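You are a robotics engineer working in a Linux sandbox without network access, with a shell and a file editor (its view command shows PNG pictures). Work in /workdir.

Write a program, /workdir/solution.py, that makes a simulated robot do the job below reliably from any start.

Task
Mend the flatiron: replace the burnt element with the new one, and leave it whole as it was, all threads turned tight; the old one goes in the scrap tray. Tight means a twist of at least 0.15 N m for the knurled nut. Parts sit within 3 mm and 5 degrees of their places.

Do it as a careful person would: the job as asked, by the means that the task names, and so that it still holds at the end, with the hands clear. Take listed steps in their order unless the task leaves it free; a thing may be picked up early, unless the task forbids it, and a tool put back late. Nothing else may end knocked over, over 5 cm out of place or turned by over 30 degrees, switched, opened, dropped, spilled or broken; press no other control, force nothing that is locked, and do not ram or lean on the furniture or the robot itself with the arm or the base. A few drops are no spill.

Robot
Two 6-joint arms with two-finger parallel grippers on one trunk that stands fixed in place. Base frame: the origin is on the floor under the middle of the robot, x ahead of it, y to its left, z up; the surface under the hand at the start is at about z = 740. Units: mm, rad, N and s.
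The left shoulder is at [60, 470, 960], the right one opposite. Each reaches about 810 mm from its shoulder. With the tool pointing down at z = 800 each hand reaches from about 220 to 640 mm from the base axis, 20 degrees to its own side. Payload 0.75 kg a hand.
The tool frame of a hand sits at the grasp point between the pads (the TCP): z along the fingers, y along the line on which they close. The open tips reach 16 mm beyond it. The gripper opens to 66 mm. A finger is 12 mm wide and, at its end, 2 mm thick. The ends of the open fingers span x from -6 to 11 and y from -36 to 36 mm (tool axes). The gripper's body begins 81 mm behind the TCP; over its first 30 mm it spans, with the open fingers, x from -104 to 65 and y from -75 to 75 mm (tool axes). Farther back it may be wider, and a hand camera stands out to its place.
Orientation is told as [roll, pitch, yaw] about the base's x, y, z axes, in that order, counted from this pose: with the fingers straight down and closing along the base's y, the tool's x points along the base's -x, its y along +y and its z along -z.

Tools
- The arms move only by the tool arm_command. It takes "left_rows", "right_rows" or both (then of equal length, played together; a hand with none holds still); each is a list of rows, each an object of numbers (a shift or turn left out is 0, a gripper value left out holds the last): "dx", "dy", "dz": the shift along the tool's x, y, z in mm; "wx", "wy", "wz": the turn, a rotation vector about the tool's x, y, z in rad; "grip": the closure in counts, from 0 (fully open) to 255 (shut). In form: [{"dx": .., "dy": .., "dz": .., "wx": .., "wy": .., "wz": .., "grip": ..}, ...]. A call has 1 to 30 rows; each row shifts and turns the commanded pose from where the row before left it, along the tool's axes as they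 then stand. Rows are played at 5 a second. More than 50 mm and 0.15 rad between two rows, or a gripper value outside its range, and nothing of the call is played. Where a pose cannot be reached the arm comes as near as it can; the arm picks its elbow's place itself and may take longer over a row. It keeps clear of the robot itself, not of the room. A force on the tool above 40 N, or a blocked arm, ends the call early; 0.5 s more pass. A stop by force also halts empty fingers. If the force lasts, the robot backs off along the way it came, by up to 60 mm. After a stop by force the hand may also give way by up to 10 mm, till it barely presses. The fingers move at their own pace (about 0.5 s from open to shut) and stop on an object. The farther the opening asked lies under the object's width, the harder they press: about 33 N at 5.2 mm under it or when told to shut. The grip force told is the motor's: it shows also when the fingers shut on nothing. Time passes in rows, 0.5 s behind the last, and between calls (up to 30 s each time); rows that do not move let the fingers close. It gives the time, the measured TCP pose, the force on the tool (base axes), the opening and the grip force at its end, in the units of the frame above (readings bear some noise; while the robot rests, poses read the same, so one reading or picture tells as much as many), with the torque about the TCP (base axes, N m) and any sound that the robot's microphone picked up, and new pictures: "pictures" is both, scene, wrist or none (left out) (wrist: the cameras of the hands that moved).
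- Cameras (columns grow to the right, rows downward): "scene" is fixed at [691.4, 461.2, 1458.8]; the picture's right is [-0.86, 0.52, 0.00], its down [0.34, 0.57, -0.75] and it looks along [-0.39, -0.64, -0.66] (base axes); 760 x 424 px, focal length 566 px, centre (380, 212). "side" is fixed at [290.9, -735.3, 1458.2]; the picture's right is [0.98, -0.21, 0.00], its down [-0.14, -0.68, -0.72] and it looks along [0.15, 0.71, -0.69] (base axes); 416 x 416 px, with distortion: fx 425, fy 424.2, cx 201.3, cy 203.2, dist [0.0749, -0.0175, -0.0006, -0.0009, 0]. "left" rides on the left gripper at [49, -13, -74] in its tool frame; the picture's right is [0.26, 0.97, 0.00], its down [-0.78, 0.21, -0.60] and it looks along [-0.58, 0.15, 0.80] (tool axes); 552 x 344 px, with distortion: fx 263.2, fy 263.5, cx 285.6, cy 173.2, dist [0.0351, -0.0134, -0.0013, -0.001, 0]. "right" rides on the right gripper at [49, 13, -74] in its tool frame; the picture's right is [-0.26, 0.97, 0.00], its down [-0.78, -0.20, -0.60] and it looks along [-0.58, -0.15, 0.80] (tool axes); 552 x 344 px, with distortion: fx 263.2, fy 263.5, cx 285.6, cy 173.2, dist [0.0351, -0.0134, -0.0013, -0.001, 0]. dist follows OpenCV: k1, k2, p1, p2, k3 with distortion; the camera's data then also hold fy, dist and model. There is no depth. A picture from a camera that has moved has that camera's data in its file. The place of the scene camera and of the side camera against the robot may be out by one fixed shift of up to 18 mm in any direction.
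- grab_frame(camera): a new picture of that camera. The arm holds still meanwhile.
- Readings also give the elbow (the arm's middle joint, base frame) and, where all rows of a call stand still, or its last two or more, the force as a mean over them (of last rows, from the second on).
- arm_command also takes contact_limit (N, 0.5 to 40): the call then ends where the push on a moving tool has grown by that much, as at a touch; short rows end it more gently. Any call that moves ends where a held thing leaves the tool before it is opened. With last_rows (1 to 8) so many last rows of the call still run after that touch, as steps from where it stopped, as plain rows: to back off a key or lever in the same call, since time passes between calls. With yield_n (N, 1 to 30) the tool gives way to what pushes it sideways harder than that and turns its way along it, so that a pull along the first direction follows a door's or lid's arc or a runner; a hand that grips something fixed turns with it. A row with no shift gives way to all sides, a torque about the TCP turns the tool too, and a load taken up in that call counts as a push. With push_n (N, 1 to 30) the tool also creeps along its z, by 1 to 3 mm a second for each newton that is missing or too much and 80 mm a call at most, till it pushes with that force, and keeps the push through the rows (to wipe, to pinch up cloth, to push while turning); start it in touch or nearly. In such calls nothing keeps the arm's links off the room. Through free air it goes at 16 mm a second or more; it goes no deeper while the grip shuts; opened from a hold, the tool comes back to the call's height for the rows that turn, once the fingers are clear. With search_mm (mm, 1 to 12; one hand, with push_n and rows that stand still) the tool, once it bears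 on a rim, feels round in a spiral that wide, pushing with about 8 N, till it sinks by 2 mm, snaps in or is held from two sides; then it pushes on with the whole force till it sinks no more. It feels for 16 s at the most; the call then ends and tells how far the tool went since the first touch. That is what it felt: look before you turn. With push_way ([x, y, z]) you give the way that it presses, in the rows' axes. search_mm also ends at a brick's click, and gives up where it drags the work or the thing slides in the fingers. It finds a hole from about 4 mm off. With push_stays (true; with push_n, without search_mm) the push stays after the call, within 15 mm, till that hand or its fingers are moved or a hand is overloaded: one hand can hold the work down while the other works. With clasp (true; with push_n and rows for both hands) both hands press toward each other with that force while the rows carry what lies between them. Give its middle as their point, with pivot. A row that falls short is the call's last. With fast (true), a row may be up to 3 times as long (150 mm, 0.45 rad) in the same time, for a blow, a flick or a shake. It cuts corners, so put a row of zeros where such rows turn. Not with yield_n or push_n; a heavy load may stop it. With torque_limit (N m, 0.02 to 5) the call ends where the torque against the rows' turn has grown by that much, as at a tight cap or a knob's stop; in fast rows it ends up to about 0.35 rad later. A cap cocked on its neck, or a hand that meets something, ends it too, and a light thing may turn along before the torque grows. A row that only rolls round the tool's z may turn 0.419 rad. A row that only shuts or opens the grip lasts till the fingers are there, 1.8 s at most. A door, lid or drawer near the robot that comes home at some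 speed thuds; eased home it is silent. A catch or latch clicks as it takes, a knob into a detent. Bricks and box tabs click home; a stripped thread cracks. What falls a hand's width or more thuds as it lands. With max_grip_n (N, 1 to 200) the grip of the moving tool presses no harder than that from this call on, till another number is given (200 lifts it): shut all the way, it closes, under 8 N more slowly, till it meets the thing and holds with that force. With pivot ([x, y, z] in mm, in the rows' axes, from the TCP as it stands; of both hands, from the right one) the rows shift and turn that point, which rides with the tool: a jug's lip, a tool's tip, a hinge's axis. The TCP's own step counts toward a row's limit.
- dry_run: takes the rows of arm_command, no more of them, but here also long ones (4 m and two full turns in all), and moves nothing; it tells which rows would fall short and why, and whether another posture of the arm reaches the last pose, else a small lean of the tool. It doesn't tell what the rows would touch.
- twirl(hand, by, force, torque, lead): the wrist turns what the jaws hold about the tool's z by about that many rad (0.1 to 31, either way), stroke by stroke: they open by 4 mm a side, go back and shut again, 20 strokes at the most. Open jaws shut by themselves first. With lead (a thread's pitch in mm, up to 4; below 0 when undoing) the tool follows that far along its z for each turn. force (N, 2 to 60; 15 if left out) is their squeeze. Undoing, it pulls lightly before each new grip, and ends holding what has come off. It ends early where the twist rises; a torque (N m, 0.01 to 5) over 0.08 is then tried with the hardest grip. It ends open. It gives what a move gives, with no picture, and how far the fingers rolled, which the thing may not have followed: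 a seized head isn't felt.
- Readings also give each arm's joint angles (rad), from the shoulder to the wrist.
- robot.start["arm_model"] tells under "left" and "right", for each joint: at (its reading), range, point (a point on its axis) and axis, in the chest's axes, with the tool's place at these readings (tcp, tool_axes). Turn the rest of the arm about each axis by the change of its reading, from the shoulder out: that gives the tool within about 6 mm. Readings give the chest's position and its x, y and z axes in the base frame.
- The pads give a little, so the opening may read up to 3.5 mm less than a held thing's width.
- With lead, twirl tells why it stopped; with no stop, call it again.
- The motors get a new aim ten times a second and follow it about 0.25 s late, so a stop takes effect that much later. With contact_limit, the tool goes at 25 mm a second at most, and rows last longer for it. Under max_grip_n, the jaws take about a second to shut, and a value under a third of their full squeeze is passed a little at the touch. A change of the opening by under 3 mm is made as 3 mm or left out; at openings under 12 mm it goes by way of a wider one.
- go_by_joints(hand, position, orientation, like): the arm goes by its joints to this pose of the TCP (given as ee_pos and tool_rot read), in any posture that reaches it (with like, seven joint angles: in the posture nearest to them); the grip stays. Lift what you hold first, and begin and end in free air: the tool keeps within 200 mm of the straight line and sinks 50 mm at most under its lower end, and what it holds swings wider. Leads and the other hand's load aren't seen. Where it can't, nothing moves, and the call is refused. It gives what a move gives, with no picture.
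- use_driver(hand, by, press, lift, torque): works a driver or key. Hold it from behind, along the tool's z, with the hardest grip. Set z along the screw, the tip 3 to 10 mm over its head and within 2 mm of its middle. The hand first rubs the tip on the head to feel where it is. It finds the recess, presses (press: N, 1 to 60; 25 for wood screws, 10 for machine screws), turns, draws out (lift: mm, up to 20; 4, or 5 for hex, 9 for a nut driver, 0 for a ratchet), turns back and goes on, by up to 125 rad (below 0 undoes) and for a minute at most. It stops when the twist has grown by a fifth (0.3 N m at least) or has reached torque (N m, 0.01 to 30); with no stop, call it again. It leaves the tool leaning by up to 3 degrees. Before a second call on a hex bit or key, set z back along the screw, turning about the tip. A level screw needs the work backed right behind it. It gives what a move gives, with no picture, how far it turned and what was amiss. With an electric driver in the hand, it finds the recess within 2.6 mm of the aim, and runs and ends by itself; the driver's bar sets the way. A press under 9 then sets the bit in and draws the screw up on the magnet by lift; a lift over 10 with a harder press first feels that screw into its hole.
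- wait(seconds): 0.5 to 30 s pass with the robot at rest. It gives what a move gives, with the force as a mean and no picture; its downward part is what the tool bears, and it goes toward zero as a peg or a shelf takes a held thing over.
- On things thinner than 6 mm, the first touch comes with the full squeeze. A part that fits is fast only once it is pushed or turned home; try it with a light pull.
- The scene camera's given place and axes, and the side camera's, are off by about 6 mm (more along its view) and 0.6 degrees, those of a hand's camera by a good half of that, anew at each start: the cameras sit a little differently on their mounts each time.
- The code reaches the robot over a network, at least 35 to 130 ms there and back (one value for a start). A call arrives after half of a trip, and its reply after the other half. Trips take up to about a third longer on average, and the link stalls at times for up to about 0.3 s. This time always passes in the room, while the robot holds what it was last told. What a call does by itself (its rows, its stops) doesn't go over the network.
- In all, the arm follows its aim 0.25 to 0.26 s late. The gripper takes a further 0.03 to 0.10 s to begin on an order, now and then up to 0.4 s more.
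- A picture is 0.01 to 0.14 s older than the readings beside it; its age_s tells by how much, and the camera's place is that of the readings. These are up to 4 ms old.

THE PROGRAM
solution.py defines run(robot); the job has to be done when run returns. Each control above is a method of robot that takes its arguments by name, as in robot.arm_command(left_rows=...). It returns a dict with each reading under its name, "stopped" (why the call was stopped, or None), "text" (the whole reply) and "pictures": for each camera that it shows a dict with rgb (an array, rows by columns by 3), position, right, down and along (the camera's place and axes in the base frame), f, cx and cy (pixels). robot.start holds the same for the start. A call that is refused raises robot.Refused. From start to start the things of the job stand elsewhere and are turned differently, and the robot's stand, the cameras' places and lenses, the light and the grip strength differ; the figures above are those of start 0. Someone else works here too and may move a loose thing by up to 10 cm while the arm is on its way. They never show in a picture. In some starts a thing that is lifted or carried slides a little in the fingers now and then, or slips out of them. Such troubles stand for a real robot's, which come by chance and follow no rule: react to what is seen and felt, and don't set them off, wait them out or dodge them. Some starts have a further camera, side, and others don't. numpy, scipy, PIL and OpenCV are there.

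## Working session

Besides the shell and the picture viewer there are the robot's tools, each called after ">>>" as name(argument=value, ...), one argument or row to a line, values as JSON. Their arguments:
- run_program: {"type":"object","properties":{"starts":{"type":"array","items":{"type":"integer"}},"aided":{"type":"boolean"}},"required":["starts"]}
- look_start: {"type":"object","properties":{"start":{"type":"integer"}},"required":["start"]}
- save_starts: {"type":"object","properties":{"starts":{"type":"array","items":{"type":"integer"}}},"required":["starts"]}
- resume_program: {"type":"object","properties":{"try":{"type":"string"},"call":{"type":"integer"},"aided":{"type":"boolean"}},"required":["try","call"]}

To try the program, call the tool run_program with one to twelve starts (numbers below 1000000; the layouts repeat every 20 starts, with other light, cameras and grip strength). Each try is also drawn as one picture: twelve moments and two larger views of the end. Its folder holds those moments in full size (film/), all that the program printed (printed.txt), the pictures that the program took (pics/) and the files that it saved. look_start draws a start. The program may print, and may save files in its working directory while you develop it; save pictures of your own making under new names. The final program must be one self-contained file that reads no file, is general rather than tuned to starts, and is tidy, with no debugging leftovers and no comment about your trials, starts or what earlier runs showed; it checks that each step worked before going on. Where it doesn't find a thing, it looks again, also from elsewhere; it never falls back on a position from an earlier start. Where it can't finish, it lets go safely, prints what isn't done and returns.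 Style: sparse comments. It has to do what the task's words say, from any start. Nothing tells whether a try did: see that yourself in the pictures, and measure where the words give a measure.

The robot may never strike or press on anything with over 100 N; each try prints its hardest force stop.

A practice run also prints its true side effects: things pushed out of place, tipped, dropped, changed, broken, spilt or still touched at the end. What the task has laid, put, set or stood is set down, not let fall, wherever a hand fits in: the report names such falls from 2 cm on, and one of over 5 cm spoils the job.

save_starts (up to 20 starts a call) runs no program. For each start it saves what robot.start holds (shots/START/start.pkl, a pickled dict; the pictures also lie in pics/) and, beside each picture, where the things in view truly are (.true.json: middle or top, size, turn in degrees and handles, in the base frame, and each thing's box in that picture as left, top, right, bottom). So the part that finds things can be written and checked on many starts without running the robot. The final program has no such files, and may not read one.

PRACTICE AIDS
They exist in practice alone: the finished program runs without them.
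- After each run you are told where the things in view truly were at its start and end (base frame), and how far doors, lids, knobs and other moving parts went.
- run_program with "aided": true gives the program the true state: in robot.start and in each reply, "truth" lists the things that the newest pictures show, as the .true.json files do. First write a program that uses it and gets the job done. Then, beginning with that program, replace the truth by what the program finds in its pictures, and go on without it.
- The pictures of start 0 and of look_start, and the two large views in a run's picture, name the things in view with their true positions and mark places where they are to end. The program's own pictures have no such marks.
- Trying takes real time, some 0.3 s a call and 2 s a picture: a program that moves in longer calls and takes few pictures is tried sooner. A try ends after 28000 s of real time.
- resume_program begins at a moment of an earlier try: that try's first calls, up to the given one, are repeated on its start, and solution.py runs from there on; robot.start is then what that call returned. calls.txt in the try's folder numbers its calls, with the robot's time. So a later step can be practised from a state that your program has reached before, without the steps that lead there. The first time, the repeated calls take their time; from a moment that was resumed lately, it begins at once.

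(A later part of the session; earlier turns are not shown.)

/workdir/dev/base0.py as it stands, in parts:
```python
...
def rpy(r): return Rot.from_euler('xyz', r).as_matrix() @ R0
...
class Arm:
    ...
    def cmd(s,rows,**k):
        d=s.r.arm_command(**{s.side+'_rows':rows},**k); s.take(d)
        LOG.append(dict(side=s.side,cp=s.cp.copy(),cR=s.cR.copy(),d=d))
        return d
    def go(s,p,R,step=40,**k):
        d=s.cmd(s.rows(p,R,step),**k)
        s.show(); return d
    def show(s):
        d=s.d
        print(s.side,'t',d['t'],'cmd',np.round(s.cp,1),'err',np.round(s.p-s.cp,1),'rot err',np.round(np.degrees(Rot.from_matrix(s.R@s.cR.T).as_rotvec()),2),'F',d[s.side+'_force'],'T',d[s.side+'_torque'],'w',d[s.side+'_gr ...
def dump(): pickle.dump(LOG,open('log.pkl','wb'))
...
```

```bash
cd /workdir; cat > dev/mont.py <<'EOF'
import cv2,numpy as np,sys,glob,os
def mont(files,out,cols=3,scale=1.0):
    ims=[]
    for f in files:
        im=cv2.imread(f) if isinstance(f,str) else f
        im=cv2.resize(im,None,fx=scale,fy=scale,interpolation=cv2.INTER_CUBIC if scale>1 else cv2.INTER_AREA)
        if isinstance(f,str): cv2.putText(im,os.path.basename(f)[:-4],(4,14),0,0.5,(0,255,255),1)
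        ims.append(im)
    h=max(i.shape[0] for i in ims); w=max(i.shape[1] for i in ims)
    ims=[cv2.copyMakeBorder(i,0,h-i.shape[0],0,w-i.shape[1],0) for i in ims]
    while len(ims)%cols: ims.append(np.zeros_like(ims[0]))
    cv2.imwrite(out,np.vstack([np.hstack(ims[i:i+cols]) for i in range(0,len(ims),cols)]))
if __name__=='__main__':
    mont(sys.argv[3:],'/workdir/tmp/m.png',int(sys.argv[1]),float(sys.argv[2]))
EOF
cd runs/002_start1/pics; python3 ../../../dev/mont.py 3 1 004_right.png 006_right.png 007_right.png 012_right.png 013_right.png 014_right.png 016_right.png 017_right.png 020_left.png 021_left.png 022_left.png 023_left.png 025_left.png 026_left.png 076_left.png
```

```text
(no output)
```

View /workdir/tmp/m.png

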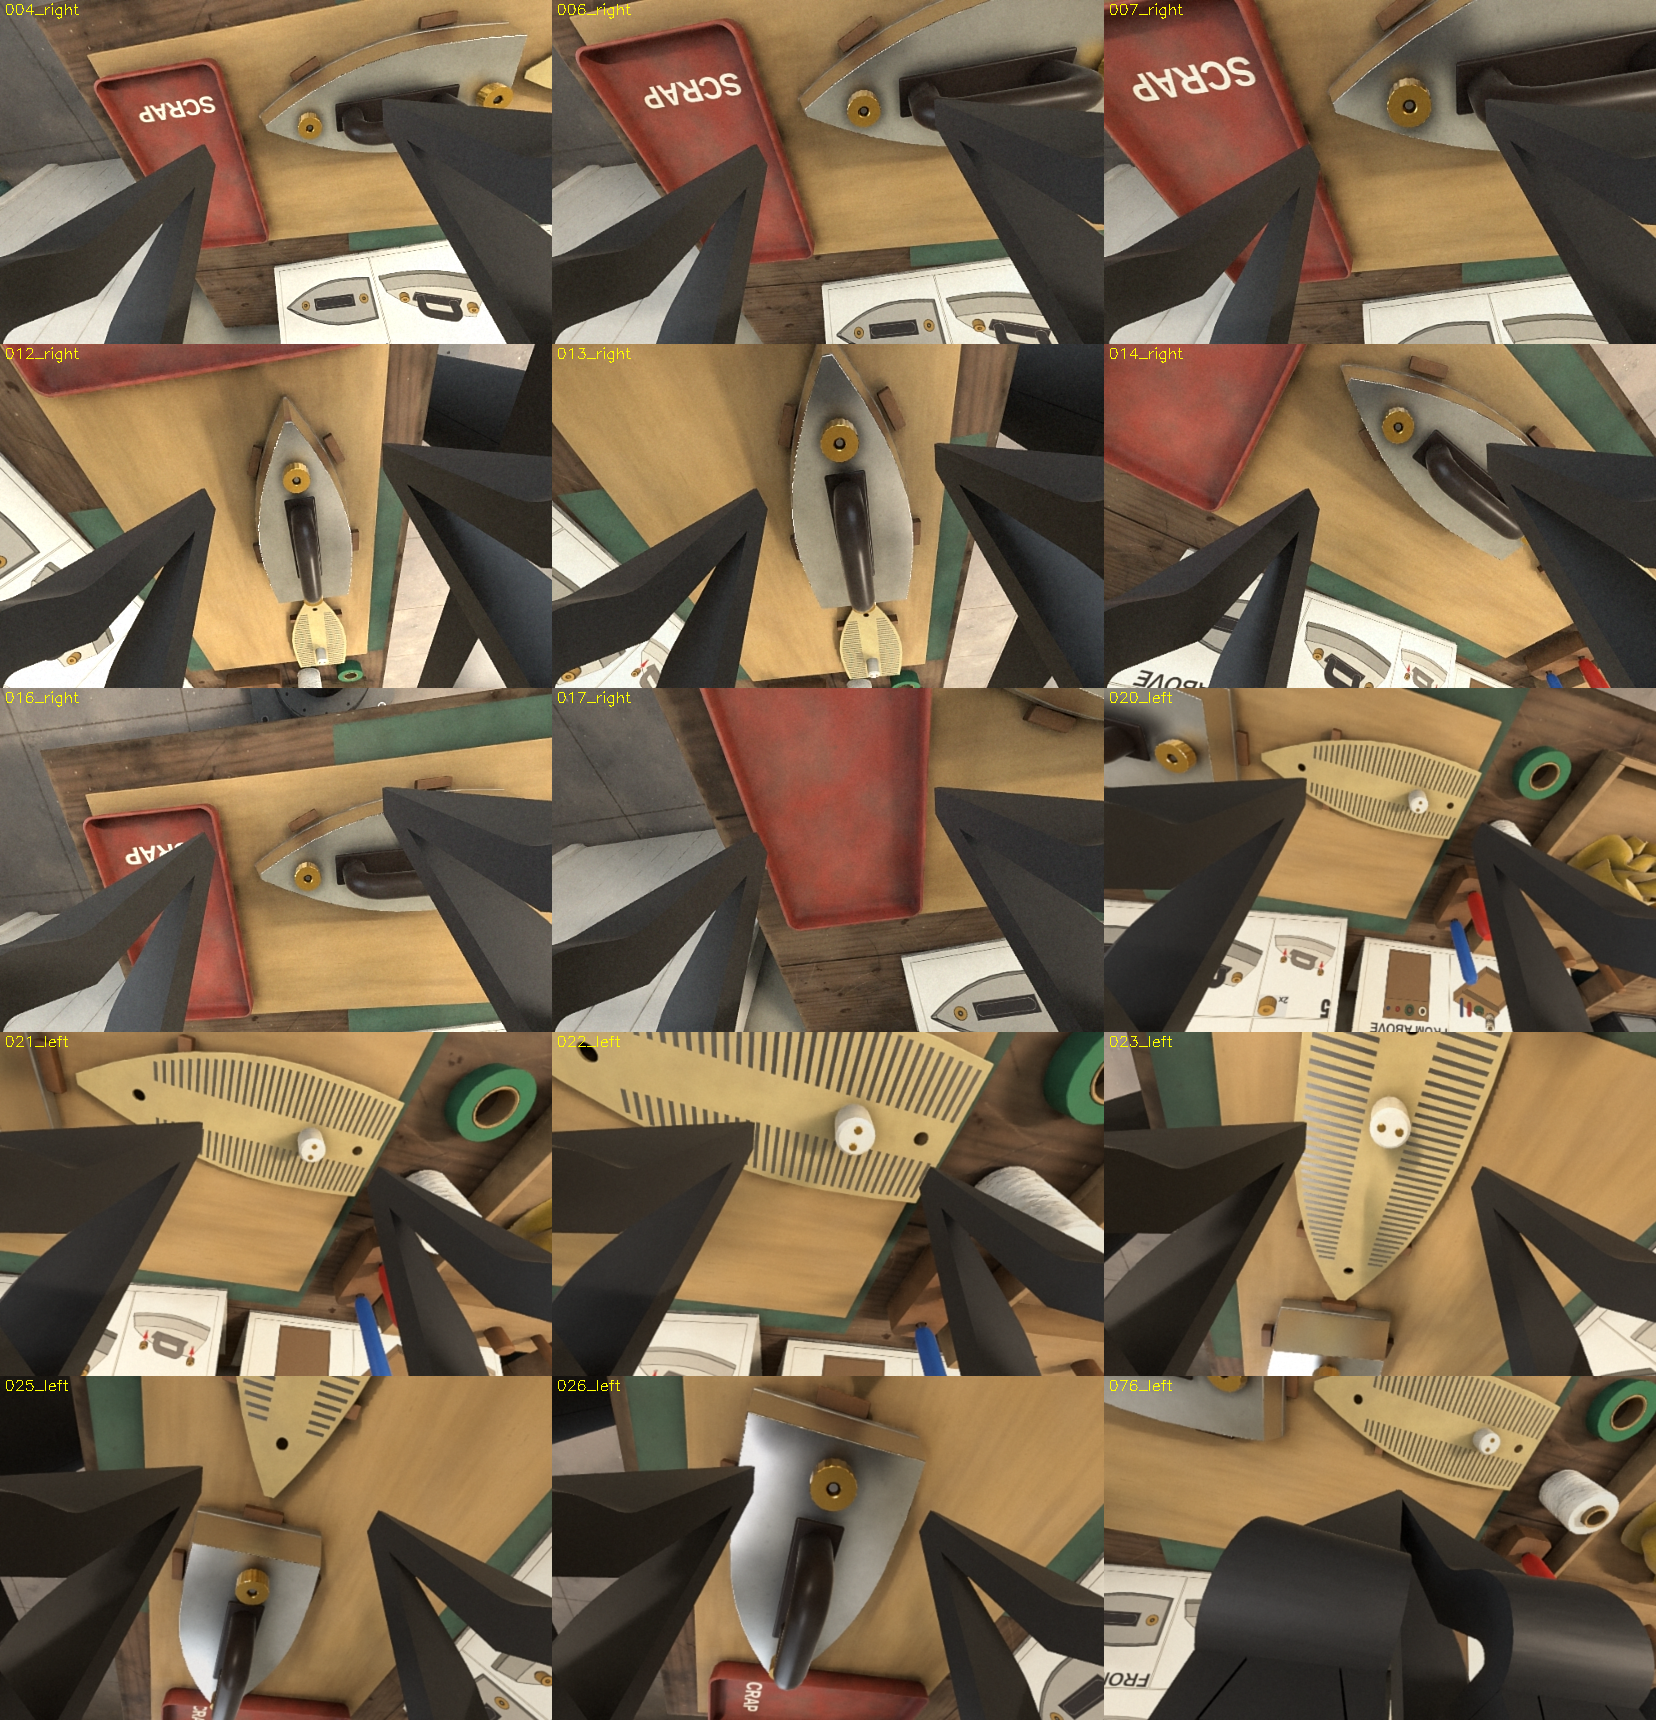

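```bash
cd /workdir; cat > dev/e2.py <<'EOF'
def survey(A,n,rng,zlo=900,zhi=1000,c0=(360,0)):
    sg=1 if A.side=='left' else -1
    k=0
    while k<n:
        p=np.array([c0[0]+rng.uniform(-70,110),c0[1]+sg*rng.uniform(-80,260),rng.uniform(zlo,zhi)])
        yaw=-sg*rng.uniform(-0.5,1.9)
        Rr=rpy([0,0,yaw])@Rot.from_rotvec([rng.uniform(-.25,.25),rng.uniform(-.15,.45),0]).as_matrix()
        w=p-200*Rr[:,2]
        if np.linalg.norm(w-[60,sg*470,960])>570: continue
        rows=A.rows(p,Rr,45)
        A.cmd(rows+[{}],pictures='wrist'); A.show(); k+=1
def run(robot):
    L=Arm(robot,'left'); R=Arm(robot,'right')
    D=rpy([0,0,0]); rng=np.random.default_rng(0)
    L.go([260,400,1050],D)
    survey(R,45,rng)
    R.go([260,-400,1050],D)
    survey(L,45,rng)
    dump()
EOF
cat dev/base0.py dev/e2.py > solution.py
```

```text
(no output)
```

>>> run_program(
  starts=[1,22],
)

```text
start 1: the program ran to its end; ended at 205 s after 92 calls; force stops 0; side effects: none; picture: runs/003_start1/film.png
truly, at the start (base frame, mm): new element middle [360.0, 206.0, 773.0], turned -90.0 degrees; iron cover middle [360.0, -38.0, 804.0], turned -90.0 degrees; knurled nut middle [360.0, -102.0, 802.0], turned -90.0 degrees; knurled nut middle [360.0, 53.0, 802.0], turned -90.0 degrees; scrap top [420.0, -243.0, 756.0], turned -90.0 degrees; sole plate middle [360.0, -39.0, 779.0], turned -90.0 degrees; iron repair board middle [420.0, 0.0, 751.0], turned -90.0 degrees; scrap tray middle [420.0, -243.0, 763.0], turned -90.0 degrees; thread cop middle [390.0, 375.0, 775.0], turned -90.0 degrees; binding tape roll middle [308.0, 375.0, 750.0], turned -90.0 degrees; wedge pusher middle [472.0, 375.0, 791.0], turned -90.0 degrees; coil drift middle [532.0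, 375.0, 803.0], turned -90.0 degrees
truly, at the end (base frame, mm): new element middle [360.0, 206.0, 773.0], turned -90.0 degrees; iron cover middle [360.0, -38.0, 804.0], turned -90.0 degrees; knurled nut middle [360.0, -102.0, 802.0], turned -90.0 degrees; knurled nut middle [360.0, 53.0, 802.0], turned -90.0 degrees; scrap top [420.0, -243.0, 756.0], turned -90.0 degrees; wedge pusher middle [472.0, 375.0, 791.0], turned -90.0 degrees; coil drift middle [532.0, 375.0, 803.0], turned -90.0 degrees; thread cop middle [390.0, 375.0, 775.0], turned -90.0 degrees; tool stand middle [502.0, 375.0, 754.0], turned -90.0 degrees; binding tape roll middle [308.0, 375.0, 750.0], turned -90.0 degrees; iron repair board middle [420.0, 0.0, 751.0], turned -90.0 degrees; sole plate middle [360.0, -39.0, 779.0], turned -90.0 degrees; flatiron leaflet middle [713.0, 24.0, 873.0], turned -84.0 degrees; scrap tray middle [420.0, -243.0, 763.0], turned -90.0 degrees; duster middle [403.0, 563.0, 771.0], its own corners [[386.0, 565.0, 751.0], [421.0, 477.0, 764.0], [403.0, 604.0, 767.0], [433.0, 662.0, 768.0]], 18% lying open; caddy middle [430.0, 550.0, 790.0], turned -90.0 degrees
0.04] w 66.0 None
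left t 165.7 cmd [312.4 129.5 927.1] err [ 0.9 -3.5 -4.1] rot err [ 0.12  0.33 -0.09] F [2.2, -3.8, -0.5] T [-0.12, -0.02, 0.02] w 66.0 None
left t 167.3 cmd [421.5 112.5 997.8] err [0.8 1.9 2.3] rot err [0.07 0.27 0.48] F [-5.8, 5.6, -1.9] T [-0.03, -0.14, 0.07] w 66.0 None
left t 168.9 cmd [322.9 185.9 927.2] err [ 0.9 -1.3 -3.1] rot err [0.22 0.72 0.49] F [3.9, -3.8, 0.0] T [0.01, 0.13, 0.0] w 66.0 None
left t 171.3 cmd [296.2 255.6 981.7] err [ 1.  -2.3 -1.3] rot err [-0.14  0.39 -0.21] F [3.9, -3.4, 0.3] T [-0.03, -0.05, 0.02] w 66.0 None
left t 174.7 cmd [334.5 182.7 975.7] err [-0.9  1.2  0.6] rot err [-0.37  0.43  0.61] F [-2.2, 3.4, -0.7] T [-0.1, 0.05, 0.03] w 66.0 None
left t 176.3 cmd [374.6  30.8 973.4] err [0.9 1.1 1.2] rot err [0.28 0.23 0.21] F [-3.6, 5.5, -1.2] T [0.04, -0.03, 0.01] w 66.0 None
left t 178.4 cmd [468.5 232.5 929. ] err [ 0.2 -2.3 -6.8] rot err [-0.15  1.08  0.52] F [5.0, -3.6, 0.0] T [-0.08, -0.08, -0.03] w 66.0 None
left t 180.8 cmd [305.  143.7 971.7] err [ 2.  -1.6 -3.9] rot err [ 0.7   0.63 -0.07] F [3.2, -5.7, 0.9] T [0.16, 0.02, -0.03] w 66.0 None
left t 182.6 cmd [369.  258.4 985.8] err [ 0.8 -2.3 -4.8] rot err [-0.21  0.64  0.43] F [2.6, -2.3, 0.0] T [-0.1, -0.01, -0.01] w 66.0 None
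left t 185.6 cmd [322.6  79.7 999.2] err [1.2 2.1 1.6] rot err [ 0.04  0.11 -0.1 ] F [-3.3, 4.9, -1.7] T [0.09, 0.01, -0.02] w 66.0 None
left t 189.4 cmd [363.  215.5 943.8] err [-0.1 -2.2 -3.9] rot err [0.11 0.74 0.5 ] F [4.1, -4.8, 0.3] T [0.04, 0.1, 0.03] w 66.0 None
left t 192.6 cmd [335.4 200.  964.4] err [-0.4  0.6 -5.8] rot err [0.28 0.87 0.2 ] F [-0.3, 0.2, -1.8] T [-0.15, -0.04, -0.04] w 66.0 None
left t 194.8 cmd [322.5 182.8 901.5] err [0.6 0.5 1.6] rot err [-0.49 -0.04  0.67] F [-2.6, 2.8, -0.2] T [-0.05, -0.06, -0.01] w 66.0 None
left t 196.6 cmd [453.3 175.9 949.6] err [-2.8  0.2  0.8] rot err [-0.16  0.56  0.8 ] F [-4.7, 3.7, -0.8] T [0.07, 0.12, 0.05] w 66.0 None
left t 198.2 cmd [449.5 220.  955. ] err [0.1 0.1 1.5] rot err [-0.28  0.25  0.25] F [-2.6, 2.2, -1.2] T [0.02, 0.0, 0.0] w 66.0 None
left t 201.4 cmd [440.1 179.8 924.3] err [ 1.5 -0.2 -8. ] rot err [0.32 1.25 0.29] F [4.8, -4.4, -1.0] T [0.11, 0.04, -0.02] w 66.0 None
left t 203.7 cmd [451.  212.3 953.4] err [-1.5 -1.7  1.4] rot err [-0.24  0.23  0.49] F [-6.0, 4.0, -1.1] T [-0.1, -0.08, 0.04] w 66.0 None
left t 205.1 cmd [412.8 206.4 957.7] err [ 1.9 -3.8 -1.6] rot err [-0.45  0.07  0.45] F [4.1, -3.3, 0.4] T [-0.11, -0.07, 0.02] w 66.0 None

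start 22: the program ran to its end; ended at 202 s after 92 calls; force stops 0; side effects: none; picture: runs/003_start22/film.png
truly, at the start (base frame, mm): new element middle [360.0, 206.0, 773.0], turned -90.0 degrees; iron cover middle [360.0, -38.0, 804.0], turned -90.0 degrees; knurled nut middle [360.0, -102.0, 802.0], turned -90.0 degrees; knurled nut middle [360.0, 53.0, 802.0], turned -90.0 degrees; scrap top [420.0, -243.0, 756.0], turned -90.0 degrees; sole plate middle [360.0, -38.0, 779.0], turned -90.0 degrees; scrap tray middle [420.0, -243.0, 763.0], turned -90.0 degrees; iron repair board middle [420.0, 0.0, 751.0], turned -90.0 degrees; thread cop middle [390.0, 375.0, 775.0], turned -90.0 degrees; wedge pusher middle [472.0, 375.0, 791.0], turned -90.0 degrees; binding tape roll middle [308.0, 375.0, 750.0], turned -90.0 degrees; coil drift middle [532.0, 375.0, 803.0], turned -90.0 degrees; tool stand middle [502.0, 375.0, 754.0], turned -90.0 degrees; flatiron leaflet middle [698.0, -87.0, 873.0], turned -88.0 degrees
truly, at the end (base frame, mm): new element middle [360.0, 206.0, 773.0], turned -90.0 degrees; iron cover middle [360.0, -38.0, 804.0], turned -90.0 degrees; knurled nut middle [360.0, -102.0, 802.0], turned -90.0 degrees; knurled nut middle [360.0, 53.0, 802.0], turned -90.0 degrees; scrap top [420.0, -243.0, 756.0], turned -90.0 degrees; wedge pusher middle [472.0, 375.0, 791.0], turned -90.0 degrees; coil drift middle [532.0, 375.0, 803.0], turned -90.0 degrees; thread cop middle [390.0, 375.0, 775.0], turned -90.0 degrees; tool stand middle [502.0, 375.0, 754.0], turned -90.0 degrees; iron repair board middle [420.0, 0.0, 751.0], turned -90.0 degrees; sole plate middle [360.0, -38.0, 779.0], turned -90.0 degrees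; scrap tray middle [420.0, -243.0, 763.0], turned -90.0 degrees; duster middle [403.0, 563.0, 771.0], its own corners [[386.0, 565.0, 751.0], [421.0, 477.0, 764.0], [403.0, 604.0, 767.0], [433.0, 663.0, 768.0]], 18% lying open; caddy middle [430.0, 550.0, 790.0], turned -90.0 degrees; flatiron leaflet middle [698.0, -87.0, 873.0], turned -88.0 degrees; caddy leaflet middle [734.0, 470.0, 873.0], turned -90.0 degrees
3] w 66.0 None
left t 163.3 cmd [312.4 129.5 927.1] err [ 2.1 -1.9 -2.7] rot err [0.06 0.05 0.12] F [3.4, -3.8, -0.3] T [-0.13, -0.07, 0.02] w 66.0 None
left t 164.9 cmd [421.5 112.5 997.8] err [-0.2  2.8  1.2] rot err [0.24 0.11 0.46] F [-6.1, 4.9, -2.4] T [0.08, 0.05, 0.02] w 66.0 None
left t 166.5 cmd [322.9 185.9 927.2] err [ 1.7 -0.2 -3.7] rot err [0.41 0.51 0.5 ] F [4.8, -4.3, -0.1] T [0.04, 0.1, -0.01] w 66.0 None
left t 168.8 cmd [296.2 255.6 981.7] err [ 1.6 -3.  -0.5] rot err [-0.14  0.1   0.08] F [2.8, -2.9, -0.1] T [-0.06, -0.11, -0.01] w 66.0 None
left t 172.2 cmd [334.5 182.7 975.7] err [-0.4  2.2  1.5] rot err [-0.11  0.11  0.51] F [-2.9, 2.6, -1.2] T [0.07, 0.08, 0.04] w 66.0 None
left t 173.8 cmd [374.6  30.8 973.4] err [1.7 2.  1.3] rot err [ 0.31 -0.4   0.24] F [-3.9, 6.4, -1.8] T [-0.07, -0.08, -0.01] w 66.0 None
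left t 175.8 cmd [468.5 232.5 929. ] err [-0.9 -1.6 -5.8] rot err [-0.07  0.93  0.45] F [5.2, -4.7, 0.9] T [0.08, 0.09, 0.04] w 66.0 None
left t 178.2 cmd [305.  143.7 971.7] err [ 1.7 -0.7 -5.2] rot err [ 0.8  0.4 -0.2] F [3.8, -6.3, 1.0] T [0.16, 0.07, 0.02] w 66.0 None
left t 180.0 cmd [369.  258.4 985.8] err [ 0.1 -3.2 -4.3] rot err [0.04 0.68 0.18] F [4.8, -4.2, 1.5] T [0.01, 0.06, 0.01] w 66.0 None
left t 183.0 cmd [322.6  79.7 999.2] err [0.6 2.4 1.7] rot err [0.16 0.11 0.13] F [-2.5, 3.3, -1.4] T [0.12, 0.06, -0.03] w 66.0 None
left t 186.8 cmd [363.  215.5 943.8] err [ 0.3 -2.4 -4.2] rot err [0.11 0.74 0.16] F [4.5, -3.8, -0.4] T [0.07, 0.06, 0.06] w 66.0 None
left t 189.9 cmd [335.4 200.  964.4] err [-0.9  1.4 -6.4] rot err [0.68 0.75 0.06] F [-0.1, 1.1, -2.6] T [-0.11, -0.08, 0.02] w 66.0 None
left t 192.1 cmd [322.5 182.8 901.5] err [-0.3  0.7  2.6] rot err [-0.45 -0.08  0.6 ] F [-4.3, 3.0, -0.5] T [-0.1, -0.07, 0.01] w 66.0 None
left t 193.9 cmd [453.3 175.9 949.6] err [-2.5 -0.2  2. ] rot err [-0.07  0.12  0.63] F [-3.9, 3.6, -0.7] T [0.04, 0.14, 0.04] w 66.0 None
left t 195.5 cmd [449.5 220.  955. ] err [-0.1 -0.2  1.3] rot err [-0.46 -0.05  0.07] F [-5.9, 3.6, -2.4] T [-0.06, -0.12, -0.02] w 66.0 None
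left t 198.7 cmd [440.1 179.8 924.3] err [ 1.9  0.2 -7.2] rot err [0.42 1.3  0.22] F [7.4, -4.3, -0.6] T [0.06, 0.09, -0.01] w 66.0 None
left t 200.9 cmd [451.  212.3 953.4] err [-1.4 -1.7  1.7] rot err [-0.27  0.18  0.32] F [-6.3, 3.5, -1.7] T [-0.09, -0.11, 0.04] w 66.0 None
left t 202.2 cmd [412.8 206.4 957.7] err [ 1.7 -2.8 -3.9] rot err [-0.22  0.48  0.61] F [5.6, -3.8, 0.0] T [-0.07, -0.03, 0.01] w 66.0 None
```

```bash
cd /workdir; cat > dev/sfm.py <<'EOF'
import sys,pickle,numpy as np,cv2
from scipy.spatial.transform import Rotation as Rot
from scipy.sparse import lil_matrix,coo_matrix
from scipy.sparse.linalg import spsolve
import scipy.sparse as sp
def camK(c): return np.array([[c['f'],0,c['cx']],[0,c['fy'],c['cy']],[0,0,1.]])
def camR(c):
    R=np.array([c['right'],c['down'],c['along']],float).T
    u,s,v=np.linalg.svd(R); return u@v
def load(run):
    LOG=pickle.load(open(run+'/log.pkl','rb')); V=[]
    for e in LOG:
        for k,c in e['d'].get('pictures',{}).items():
            if k in('left','right'): V.append(dict(side=k,c=c,d=e['d'],e=e))
    return V
def sfm(V):
    sift=cv2.SIFT_create(nfeatures=900,contrastThreshold=0.015)
    masks={}
    for sd in('left','right'):
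        st=np.array([cv2.cvtColor(v['c']['rgb'],cv2.COLOR_RGB2GRAY) for v in V if v['side']==sd])
        if len(st)==0: continue
        m=(np.percentile(st,85,axis=0)<95).astype(np.uint8)
        masks[sd]=(1-cv2.dilate(m,np.ones((13,13),np.uint8)))*255
    for v in V:
        g=cv2.cvtColor(v['c']['rgb'],cv2.COLOR_RGB2GRAY)
        kp,de=sift.detectAndCompute(g,masks[v['side']])
        px=np.array([k.pt for k in kp])-0.25
        de=np.sqrt(de/de.sum(1,keepdims=True))
        v['px']=px; v['de']=de.astype(np.float32)
        v['n']=cv2.undistortPoints(px[:,None]+0.5,camK(v['c']),np.array(v['c']['dist'])).reshape(-1,2)
        v['R']=camR(v['c']); v['p']=np.array(v['c']['position'],float)
    par={}
    def find(a):
        while par.setdefault(a,a)!=a:
            par[a]=par[par[a]]; a=par[a]
        return a
    for i,a in enumerate(V):
        for j in range(i):
            b=V[j]
            if a['R'][:,2]@b['R'][:,2]<0.55: continue
            S=a['de']@b['de'].T; D=np.sqrt(np.maximum(2-2*S,0))
            k=D.argmin(1); d=np.partition(D,1,axis=1)
            ok=(d[:,0]<0.75*d[:,1])&(D.argmin(0)[k]==np.arange(len(k)))
            ia=np.where(ok)[0]; ib=k[ok]
            if len(ia)<14: continue
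            ra=np.c_[a['n'][ia],np.ones(len(ia))]@a['R'].T; rb=np.c_[b['n'][ib],np.ones(len(ia))]@b['R'].T
            ra/=np.linalg.norm(ra,axis=1)[:,None]; rb/=np.linalg.norm(rb,axis=1)[:,None]
            nn=np.cross(ra,rb); dist=np.abs(nn@(a['p']-b['p']))/np.linalg.norm(nn,axis=1)
            g=dist<45; ia=ia[g]; ib=ib[g]
            if len(ia)<14: continue
            E,m=cv2.findEssentialMat(a['n'][ia],b['n'][ib],np.eye(3),cv2.RANSAC,0.999,1.0/263)
            if m is None or m.sum()<12: continue
            for x,y in zip(ia[m.ravel()>0],ib[m.ravel()>0]): par[find((i,x))]=find((j,y))
    tr={}
    for a in list(par): tr.setdefault(find(a),[]).append(a)
    obs=[];X=[]
    for t in tr.values():
        ids=[a[0] for a in t]
        t=[a for a in t if ids.count(a[0])==1]
        if len(t)<4: continue
        A=np.zeros((3,3));B=np.zeros(3)
        for i,k in t:
            r=V[i]['R']@np.r_[V[i]['n'][k],1]; r/=np.linalg.norm(r); P=np.eye(3)-np.outer(r,r); A+=P;B+=P@V[i]['p']
        if np.linalg.eigvalsh(A)[0]/len(t)<0.01: continue
        x=np.linalg.solve(A,B)
        if min((x-V[i]['p'])@V[i]['R'][:,2] for i,k in t)<50: continue
        for i,k in t: obs.append((i,len(X),*V[i]['n'][k]))
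        X.append(x)
    return np.array(obs),np.array(X)
def skew(v):
    S=np.zeros(v.shape[:-1]+(3,3)); S[...,0,1]=-v[...,2];S[...,0,2]=v[...,1];S[...,1,0]=v[...,2];S[...,1,2]=-v[...,0];S[...,2,0]=-v[...,1];S[...,2,1]=v[...,0]; return S
def ba(V,obs,X,its=40):
    ci=obs[:,0].astype(int); pi=obs[:,1].astype(int); n=obs[:,2:]
    R=np.array([v['R'] for v in V]); p=np.array([v['p'] for v in V]); Ra=R.copy(); pa=p.copy(); N=len(V)
    for it in range(its):
        sc=max(0.5,30*0.75**it)
        d=X[pi]-p[ci]; q=np.einsum('nij,ni->nj',R[ci],d); z=np.maximum(q[:,2],20)
        r=(q[:,:2]/z[:,None]-n)*263
        Jq=np.zeros((len(q),2,3)); Jq[:,0,0]=Jq[:,1,1]=263/z; Jq[:,:,2]=-263*q[:,:2]/z[:,None]**2
        JX=Jq@R[ci].transpose(0,2,1); Jc=np.concatenate([-JX,JX@skew(d)],2)
        e=np.linalg.norm(r,axis=1); w=1/np.sqrt(1+(e/sc)**2)
        rows=np.repeat(np.arange(2*len(q)).reshape(-1,2,1),9,2)
        cols=np.concatenate([ci[:,None]*6+np.arange(6),6*N+pi[:,None]*3+np.arange(3)],1)[:,None].repeat(2,1)
        J=coo_matrix(((np.concatenate([Jc,JX],2)*w[:,None,None]).ravel(),(rows.ravel(),cols.ravel())),shape=(2*len(q),6*N+3*len(X))).tocsr()
        H=(J.T@J); g=J.T@(r*w[:,None]).ravel()
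        pw=np.tile([1/40.**2]*3+[1/0.3**2]*3,N)*sc**2
        pr=np.c_[p-pa,Rot.from_matrix(R@Ra.transpose(0,2,1)).as_rotvec()].ravel()
        H=H+sp.diags(np.r_[pw,np.full(3*len(X),1e-4)]); g[:6*N]+=pw*pr
        H=H.tocsr(); A=H[:6*N,:6*N].toarray(); B=H[:6*N,6*N:]; C=H[6*N:,6*N:].tobsr((3,3)); 
        C.data=np.linalg.inv(C.data); BC=B@C
        dc=np.linalg.solve(A-(BC@B.T).toarray(),-(g[:6*N]-BC@g[6*N:])); dX=C@(-g[6*N:]-B.T@dc)
        dc=dc.reshape(-1,6); p=p+dc[:,:3]; R=Rot.from_rotvec(dc[:,3:]).as_matrix()@R; X=X+dX.reshape(-1,3)
    print('med err',np.median(e),'inl',(e<1.5).mean(),len(X),'pts')
    for i,v in enumerate(V): v['Rt']=R[i]; v['pt']=p[i]; v['ninl']=int(((ci==i)&(e<1.5)).sum())
    return X,e
if __name__=='__main__':
    run=sys.argv[1]; V=load(run); obs,X=sfm(V); X,e=ba(V,obs,X)
    print([v['ninl'] for v in V])
    for v in V: del v['de']
    pickle.dump((V,obs,X,e),open(run+'/sfm.pkl','wb'))
EOF
time python3 dev/sfm.py runs/003_start1 & python3 dev/sfm.py runs/003_start22; wait
```

```text
med err 0.32018420027773464 inl 0.8060200668896321 1202 pts
[64, 65, 147, 90, 123, 144, 100, 85, 108, 88, 82, 91, 88, 22, 151, 140, 129, 74, 108, 22, 107, 72, 128, 66, 76, 92, 116, 99, 45, 149, 132, 138, 113, 50, 81, 124, 89, 67, 100, 109, 115, 44, 93, 123, 115, 131, 135, 125, 145, 110, 38, 30, 122, 77, 139, 57, 111, 80, 84, 109, 103, 96, 159, 103, 93, 73, 92, 64, 105, 106, 89, 123, 94, 140, 97, 106, 95, 43, 51, 115, 97, 97, 50, 112, 120, 63, 72, 62, 107, 92]
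med err 0.33709062973279075 inl 0.7928046713128649 1186 pts
[63, 78, 146, 116, 85, 83, 80, 70, 94, 82, 64, 63, 78, 12, 117, 94, 97, 90, 124, 27, 87, 50, 118, 79, 124, 115, 130, 83, 50, 145, 125, 134, 126, 28, 83, 68, 97, 49, 69, 108, 105, 42, 123, 118, 62, 145, 110, 142, 145, 123, 25, 34, 134, 76, 147, 50, 121, 56, 88, 127, 94, 94, 134, 116, 101, 57, 69, 58, 97, 74, 134, 124, 90, 148, 104, 114, 94, 52, 65, 159, 119, 115, 59, 132, 91, 72, 79, 60, 111, 98]
real	1m13.052s
user	1m13.247s
sys	0m0.535s
```

```bash
cd /workdir; cat > dev/fit.py <<'EOF'
import sys,pickle,numpy as np
sys.path.insert(0,'/workdir/dev')
from sfm import *
from scipy.optimize import least_squares
np.set_printoptions(precision=2,suppress=True,linewidth=170)
R0=np.diag([-1.,1,-1])
def rpy(r): return Rot.from_euler('xyz', r).as_matrix() @ R0
def fk(m,q):
    R=np.eye(3);t=np.zeros(3);ax=[];pt=[]
    for j in range(7):
        a=np.array(m['axis'][j],float); 
        if np.linalg.norm(a)<.5: continue
        a/=np.linalg.norm(a); c=np.array(m['point'][j])+[0,0,960]
        ax.append(R@a); pt.append(R@c+t)
        Rj=Rot.from_rotvec(a*(q[j]-m['at'][j])).as_matrix()
        t=t+R@(c-Rj@c); R=R@Rj
    return R@(np.array(m['tcp'])+[0,0,960])+t, R@np.array(m['tool_axes']).T, np.array(ax),np.array(pt)
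if __name__=='__main__':
  run=sys.argv[1]; st=int(sys.argv[2])
  V,obs,X,e=pickle.load(open(run+'/sfm.pkl','rb'))
  AM=pickle.load(open(f'shots/{st}/start.pkl','rb'))['arm_model']
  V=[v for v in V if v['ninl']>50]
  for v in V:
    sd=v['side']; d=v['d']; v['tp']=np.array(d[sd+'_ee_pos']); v['tR']=rpy(d[sd+'_tool_rot']); v['q']=np.array(d[sd+'_joint angles'])
    v['fk']=fk(AM[sd],v['q'])
  print('fk err',np.abs([v['fk'][0]-v['tp'] for v in V]).max(0))
  # plane of the board
  for v in V[::4]:
    dR=v['Rt']@v['R'].T; tp=v['pt']+dR@(v['tp']-v['p'])
    print(v['side'],v['q'],'dtcp',tp-v['tp'],'drot',np.degrees(Rot.from_matrix(dR).as_rotvec()),'tool',np.degrees(v['tR'].T@Rot.from_matrix(dR).as_rotvec()))
EOF
python3 dev/fit.py runs/003_start1 1;python3 dev/fit.py runs/003_start22 2
```

```text
fk err [0.5  0.67 0.69]
right [ 0.71  0.22  0.    1.64  0.06  1.07 -1.06] dtcp [-4.91  2.66 -3.54] drot [-1.77  1.43  3.29] tool [-2.22  0.98 -3.18]
right [0.57 0.26 0.   1.71 0.25 1.51 0.75] dtcp [-11.44   4.55   3.68] drot [2.03 2.34 3.16] tool [-0.    2.56 -3.62]
right [ 0.7  -0.02  0.    1.85  0.02  1.32 -0.79] dtcp [-6.62  4.98 -2.27] drot [-0.97  2.49  3.37] tool [-2.42  1.24 -3.33]
right [ 0.77  0.41  0.    1.59 -0.18  1.45 -0.66] dtcp [-6.57  0.01  1.62] drot [-0.76  3.88  2.16] tool [-2.81  1.28 -3.27]
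right [ 0.74  0.72  0.    0.9  -0.08  1.56  0.78] dtcp [-8.08 -5.04 -0.46] drot [-1.05  2.89  3.37] tool [ 1.07  2.56 -3.62]
right [ 0.6   0.35  0.    1.61  0.01  1.26 -0.91] dtcp [-7.58  2.88  0.17] drot [-0.52  2.74  3.16] tool [-2.56  0.91 -3.23]
right [ 0.76  0.6   0.    1.23 -0.31  1.64 -0.4 ] dtcp [-6.89 -2.18  2.41] drot [-1.3   4.56  1.82] tool [-2.55  2.47 -3.62]
right [0.54 0.22 0.   1.55 0.14 1.62 0.67] dtcp [-12.49   3.32   1.66] drot [1.34 2.55 3.42] tool [ 0.02  2.54 -3.67]
right [ 0.68  0.36  0.    1.42 -0.05  1.22 -1.01] dtcp [-5.41  0.88 -2.67] drot [-1.81  2.23  3.16] tool [-2.55  1.06 -3.26]
right [0.83 0.48 0.   1.26 0.04 1.76 0.86] dtcp [-7.15 -0.66  2.46] drot [0.03 3.64 3.  ] tool [ 0.96  2.83 -3.65]
left [ 0.71  0.26  0.    1.68 -0.01  1.15  1.03] dtcp [6.56 5.49 1.19] drot [ 2.01 -1.86 -0.66] tool [-1.3  -2.37  0.8 ]
left [ 0.86  0.27  0.    1.58 -0.08  1.36 -0.77] dtcp [4.66 1.96 0.32] drot [ 1.99 -2.71 -0.5 ] tool [-2.59  2.19  0.27]
left [0.97 0.56 0.   0.98 0.23 1.64 0.35] dtcp [ 2.86  6.15 -3.45] drot [ 2.47 -2.57  0.3 ] tool [-3.46 -0.72 -0.61]
left [0.98 0.39 0.   1.37 0.08 1.33 0.56] dtcp [ 4.5   7.   -1.47] drot [ 1.89 -2.49 -0.26] tool [-2.71 -1.52  0.44]
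left [0.92 0.53 0.   1.22 0.14 1.33 0.26] dtcp [ 3.06  5.35 -1.08] drot [ 2.11 -2.25 -0.25] tool [-3.03 -0.53  0.41]
left [0.81 0.59 0.   1.07 0.13 1.3  0.81] dtcp [ 1.55  4.54 -0.32] drot [ 2.09 -1.76 -0.01] tool [-2.04 -1.76  0.47]
left [ 0.78  0.18  0.    1.81  0.09  1.14 -0.1 ] dtcp [ 6.28  3.89 -0.71] drot [ 2.21 -2.03 -0.85] tool [-2.97  0.39  0.88]
left [ 0.7   0.56  0.    1.28 -0.41  1.48 -0.68] dtcp [ 4.2  -4.01  3.96] drot [ 1.89 -3.19 -0.66] tool [-3.44  1.47 -0.45]
left [ 0.73  0.26  0.    1.64 -0.05  1.35 -0.87] dtcp [ 4.37  1.44 -0.02] drot [ 2.28 -2.47 -0.62] tool [-2.42  2.4   0.24]
left [ 0.65  0.59  0.    1.08 -0.19  1.74 -0.55] dtcp [ 4.31 -1.94  2.16] drot [ 2.64 -2.77 -0.1 ] tool [-3.4   1.43 -1.02]
fk err [0.68 0.69 0.93]
right [ 0.71  0.24  0.    1.64  0.06  1.06 -1.06] dtcp [ 2.52 -2.05  4.01] drot [ 2.89  1.88 -3.48] tool [-0.79 -2.61  4.07]
right [0.57 0.25 0.   1.72 0.25 1.5  0.76] dtcp [6.5  7.36 7.61] drot [ 1.74  0.74 -3.63] tool [-2.8   1.33  2.67]
right [ 0.7  -0.03  0.    1.85  0.01  1.32 -0.78] dtcp [ 3.37 -0.98  2.11] drot [ 2.62  1.29 -3.39] tool [-1.51 -2.53  3.37]
right [ 0.77  0.41  0.    1.6  -0.18  1.45 -0.66] dtcp [3.33 0.32 4.29] drot [ 2.17 -0.01 -3.89] tool [-1.5  -2.37  3.46]
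right [ 0.74  0.73  0.    0.89 -0.08  1.57  0.79] dtcp [-3.47  7.05  6.4 ] drot [ 2.88  0.92 -2.83] tool [-2.76  1.3   2.81]
right [ 0.78  0.14  0.    1.69 -0.13  1.55  0.13] dtcp [0.06 2.84 1.71] drot [ 2.3   0.4  -3.45] tool [-2.78 -0.6   3.04]
right [ 0.99  0.46  0.    1.27 -0.12  1.32  1.24] dtcp [-4.53  0.36  2.13] drot [ 2.69  1.62 -3.08] tool [-1.79  2.05  3.46]
right [0.65 0.47 0.   1.25 0.24 1.43 0.93] dtcp [-0.22  6.01  9.19] drot [ 2.61  1.55 -3.  ] tool [-2.57  1.91  2.83]
right [ 0.95  0.76  0.    0.94 -0.16  1.6   0.99] dtcp [-4.81  1.33  3.12] drot [ 2.5   0.63 -2.77] tool [-2.34  1.3   2.67]
right [ 0.61  0.43  0.    1.24 -0.09  1.45 -1.01] dtcp [0.31 2.45 4.75] drot [ 3.1   0.75 -2.95] tool [-0.75 -2.96  3.09]
left [0.6  0.43 0.   1.29 0.08 1.6  0.21] dtcp [-3.56  4.82 -3.72] drot [1.97 0.07 1.53] tool [-1.49  0.72 -1.86]
left [0.8  0.52 0.   1.2  0.17 1.62 0.44] dtcp [ 1.7   5.91 -4.99] drot [ 2.11 -0.43  1.25] tool [-1.75  0.23 -1.77]
left [ 0.82  0.43  0.    1.33 -0.07  1.24 -0.81] dtcp [-1.2   0.55 -4.22] drot [ 2.36 -0.24  1.74] tool [-0.13  2.61 -1.36]
left [0.74 0.58 0.   1.02 0.18 1.47 0.46] dtcp [ 0.68  7.56 -4.94] drot [ 2.18 -0.3   1.41] tool [-2.16 -0.01 -1.47]
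left [ 0.9   0.36  0.    1.44 -0.08  1.65  0.38] dtcp [ 2.26  3.36 -3.88] drot [ 2.25 -0.65  1.89] tool [-1.74  0.95 -2.27]
left [0.56 0.5  0.   1.37 0.03 1.41 1.03] dtcp [-5.68  9.86 -0.84] drot [1.92 0.06 1.46] tool [-1.58 -0.68 -1.69]
left [0.73 0.57 0.   1.04 0.19 1.7  0.13] dtcp [-0.01  4.39 -5.51] drot [ 2.12 -0.3   1.5 ] tool [-1.58  0.68 -1.97]
left [ 0.67 -0.17  0.    2.04  0.13  1.15  0.82] dtcp [-3.73  2.92 -9.06] drot [ 1.96 -0.23  1.22] tool [-1.86 -0.83 -1.11]
left [ 0.72  0.23  0.    1.57 -0.21  1.57 -0.25] dtcp [-3.89  0.44 -3.88] drot [ 2.16 -0.31  2.14] tool [-0.85  1.95 -2.19]
left [ 0.79  0.49  0.    1.27 -0.35  1.41 -0.67] dtcp [-3.25  2.28 -1.64] drot [ 2.22 -0.5   2.52] tool [-0.06  2.75 -2.  ]
left [ 0.65  0.61  0.    1.07 -0.01  1.85 -0.08] dtcp [-3.54  3.4  -2.43] drot [ 2.16 -0.08  1.87] tool [-0.83  1.35 -2.38]
```

```bash
cd /workdir; cat > dev/fit2.py <<'EOF'
from fit import *
run=sys.argv[1]; st=int(sys.argv[2])
V,obs,X,e=pickle.load(open(run+'/sfm.pkl','rb'))
AM=pickle.load(open(f'shots/{st}/start.pkl','rb'))['arm_model']
last={}
for v in V:
    sd=v['side']; d=v['d']; v['tp']=np.array(d[sd+'_ee_pos']); v['tR']=rpy(d[sd+'_tool_rot']); v['q']=np.array(d[sd+'_joint angles'])
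    v['fk']=fk(AM[sd],v['q']); q6=np.delete(v['q'],2)
    v['dir']=np.sign(q6-last.get(sd,q6)); last[sd]=q6
    p,R,ax,pt=v['fk']
    ms=[(0.8,(pt[1]+pt[2])/2,1),(0.9,(pt[2]+pt[4])/2,2),(0.9,p-R[:,2]*120,5)]
    v['tau']=np.array([sum(m*np.cross((c-pt[j])/1000,[0,0,-9.81])@ax[j] for m,c,k in ms if k>=j) for j in range(6)])
V=[v for v in V if v['ninl']>55]
def res(x,mode):
    out=[]
    G=Rot.from_rotvec(x[:3]).as_matrix(); c=np.array([400,0,800])
    for v in V:
        y=x[7:37] if v['side']=='left' else x[37:67]
        dq=y[:6].copy()
        if 'c' in mode: dq+=y[12:18]*v['tau']
        if 'b' in mode: dq+=y[18:24]*v['dir']
        if 'g' in mode: dq+=y[24:30]*(np.delete(v['q'],2)-[.7,.4,1.4,0,1.4,0])
        q=v['q']+np.insert(dq,2,0)
        p1,R1,_,_=fk(AM[v['side']],q); p0,R_0=v['fk'][:2]
        D=R1@R_0.T
        cp=p1+D@(v['p']-v['tp'])+(v['tp']-p0)+R1@y[6:9]; cR=D@v['R']@Rot.from_rotvec(y[9:12]).as_matrix()
        tp=c+(1+x[6])*G@(v['pt']-c)+x[3:6]; tR=G@v['Rt']
        dR=tR@cR.T
        out.append(np.r_[tp+dR@(v['tp']-v['p'])-(cp+v['tp']-v['p']),np.degrees(Rot.from_matrix(dR).as_rotvec())*4])
    return np.array(out)
for mode in ['','c','b','g','cb','cbg']:
    pw=np.r_[np.zeros(7),np.tile([3]*6+[.1]*3+[50]*3+[3]*18,2)]
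    s=least_squares(lambda x:np.r_[res(x,mode).ravel(),x*pw],np.zeros(67),x_scale='jac',max_nfev=6)
    r=res(s.x,mode); r[:,3:]/=4; x=s.x
    print('MODE',mode,'rms',r.std(0),'gauge',np.degrees(x[:3]),x[3:7])
    if mode in('','cb','cbg'):
      for y in (x[7:37],x[37:67]): print('  off',np.degrees(y[:6]),'cam',y[6:9],np.degrees(y[9:12]),'\n    comp',np.degrees(y[12:18]),'back',np.degrees(y[18:24]),'gain',np.degrees(y[24:30]))
print(np.array([v['tau'] for v in V]).mean(0),np.array([v['tau'] for v in V]).std(0))
EOF
cd /workdir; (python3 dev/fit2.py runs/003_start1 1 > tmp/f1 &  python3 dev/fit2.py runs/003_start22 2 > tmp/f2; wait); cat tmp/f1 tmp/f2
```

```text
MODE  rms [4.24 2.83 1.64 1.39 2.04 1.22] gauge [-0.03  0.    0.  ] [ 0.05 -0.2  -0.02 -0.  ]
  off [-0.06  0.   -0.01 -0.39 -0.02  0.01] cam [-0.44  0.65  0.01] [-0.22  0.31  0.21] 
    comp [ 0. -0.  0. -0. -0.  0.] back [ 0. -0.  0.  0. -0.  0.] gain [-0.  0. -0. -0.  0. -0.]
  off [ 0.13  0.07  0.15  0.13  0.3  -0.49] cam [0.54 0.2  0.01] [ 0.31  0.29 -0.37] 
    comp [0. 0. 0. 0. 0. 0.] back [0. 0. 0. 0. 0. 0.] gain [0. 0. 0. 0. 0. 0.]
MODE c rms [4.03 2.76 1.72 1.36 1.98 1.23] gauge [-0.03  0.01 -0.  ] [ 0.03 -0.23 -0.06 -0.  ]
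MODE b rms [4.2  2.79 1.63 1.39 2.04 1.22] gauge [-0.03  0.    0.  ] [ 0.05 -0.2  -0.02 -0.  ]
MODE g rms [4.15 2.73 1.6  1.39 2.04 1.23] gauge [-0.03  0.01  0.  ] [ 0.06 -0.2  -0.02 -0.  ]
MODE cb rms [4.   2.73 1.71 1.36 1.98 1.23] gauge [-0.03  0.01 -0.  ] [ 0.03 -0.23 -0.06 -0.  ]
  off [-0.06  0.   -0.01 -0.38 -0.02  0.01] cam [-0.42  0.64  0.01] [-0.21  0.3   0.21] 
    comp [ 0.    0.   -0.    0.11  0.28  0.66] back [-0.01  0.   -0.01  0.01  0.   -0.01] gain [-0.  0.  0.  0.  0. -0.]
  off [ 0.13  0.06  0.13  0.13  0.27 -0.48] cam [ 0.48  0.2  -0.08] [ 0.28  0.29 -0.35] 
    comp [ 0.    0.01  0.03 -0.11 -1.09 -7.79] back [-0.03 -0.01 -0.    0.01  0.03 -0.06] gain [0. 0. 0. 0. 0. 0.]
MODE cbg rms [3.93 2.66 1.68 1.37 1.97 1.23] gauge [-0.03  0.01 -0.  ] [ 0.03 -0.22 -0.06 -0.  ]
  off [-0.06  0.   -0.01 -0.38 -0.02  0.01] cam [-0.41  0.62  0.01] [-0.21  0.3   0.21] 
    comp [ 0.    0.   -0.    0.1   0.28  0.66] back [-0.01  0.   -0.01  0.01  0.   -0.01] gain [-0.25 -0.01 -0.06 -0.05 -0.04 -0.02]
  off [ 0.13  0.06  0.13  0.13  0.27 -0.48] cam [ 0.47  0.21 -0.08] [ 0.28  0.29 -0.35] 
    comp [ 0.    0.01  0.03 -0.1  -1.03 -7.77] back [-0.03 -0.01 -0.    0.01  0.02 -0.06] gain [ 0.02 -0.04 -0.04  0.06  0.46 -0.07]
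[ 0.    7.46  3.79  0.01 -0.07  0.  ] [0.   1.02 0.16 0.11 0.11 0.  ]
MODE  rms [3.05 3.07 3.32 0.38 0.78 1.63] gauge [-0.09 -0.01  0.05] [-0.   -0.39 -0.02  0.  ]
  off [-0.09  0.1   0.13 -0.19  0.15  0.27] cam [-0.16  0.5   0.61] [ 0.02  0.35 -0.07] 
    comp [-0. -0.  0. -0. -0.  0.] back [ 0.  0. -0.  0. -0.  0.] gain [ 0. -0.  0. -0.  0.  0.]
  off [-0.07 -0.1  -0.11  0.33 -0.08  0.46] cam [ 0.22  0.26 -0.71] [0.01 0.03 0.58] 
    comp [0. 0. 0. 0. 0. 0.] back [0. 0. 0. 0. 0. 0.] gain [0. 0. 0. 0. 0. 0.]
MODE c rms [2.95 3.06 2.8  0.41 0.85 1.64] gauge [-0.09 -0.01  0.05] [-0.01 -0.35 -0.03  0.  ]
MODE b rms [3.01 3.06 3.32 0.39 0.77 1.63] gauge [-0.09 -0.01  0.05] [-0.   -0.39 -0.02  0.  ]
MODE g rms [2.92 3.03 3.32 0.4  0.78 1.6 ] gauge [-0.09 -0.01  0.05] [ 0.02 -0.38 -0.02  0.  ]
MODE cb rms [2.92 3.06 2.8  0.41 0.85 1.64] gauge [-0.09 -0.01  0.05] [-0.01 -0.35 -0.03  0.  ]
  off [-0.09  0.08  0.11 -0.19  0.12  0.27] cam [-0.18  0.48  0.48] [-0.    0.34 -0.07] 
    comp [-0.    0.01  0.03  0.61 -0.45 -0.98] back [-0.02 -0.    0.02 -0.02  0.02 -0.03] gain [-0. -0. -0. -0. -0. -0.]
  off [-0.07 -0.08 -0.09  0.33 -0.06  0.45] cam [ 0.23  0.26 -0.58] [0.03 0.02 0.57] 
    comp [ 0.   -0.01 -0.02  0.33  0.32 -0.37] back [ 0.    0.   -0.01  0.05 -0.    0.05] gain [0. 0. 0. 0. 0. 0.]
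MODE cbg rms [2.8  3.03 2.79 0.42 0.85 1.61] gauge [-0.09 -0.01  0.05] [ 0.01 -0.34 -0.03  0.  ]
  off [-0.09  0.08  0.1  -0.18  0.12  0.26] cam [-0.17  0.45  0.48] [ 0.    0.33 -0.07] 
    comp [-0.    0.01  0.03  0.55 -0.42 -0.97] back [-0.02 -0.    0.02 -0.02  0.01 -0.03] gain [-0.4  -0.04 -0.05 -0.36  0.17  0.15]
  off [-0.07 -0.08 -0.09  0.32 -0.06  0.45] cam [ 0.23  0.26 -0.58] [0.03 0.02 0.56] 
    comp [-0.   -0.01 -0.02  0.3   0.31 -0.41] back [ 0.01  0.   -0.01  0.05 -0.    0.04] gain [-0.19 -0.11 -0.   -0.21 -0.08  0.01]
[ 0.    7.47  3.79  0.01 -0.07 -0.  ] [0.   1.02 0.16 0.11 0.11 0.  ]
```

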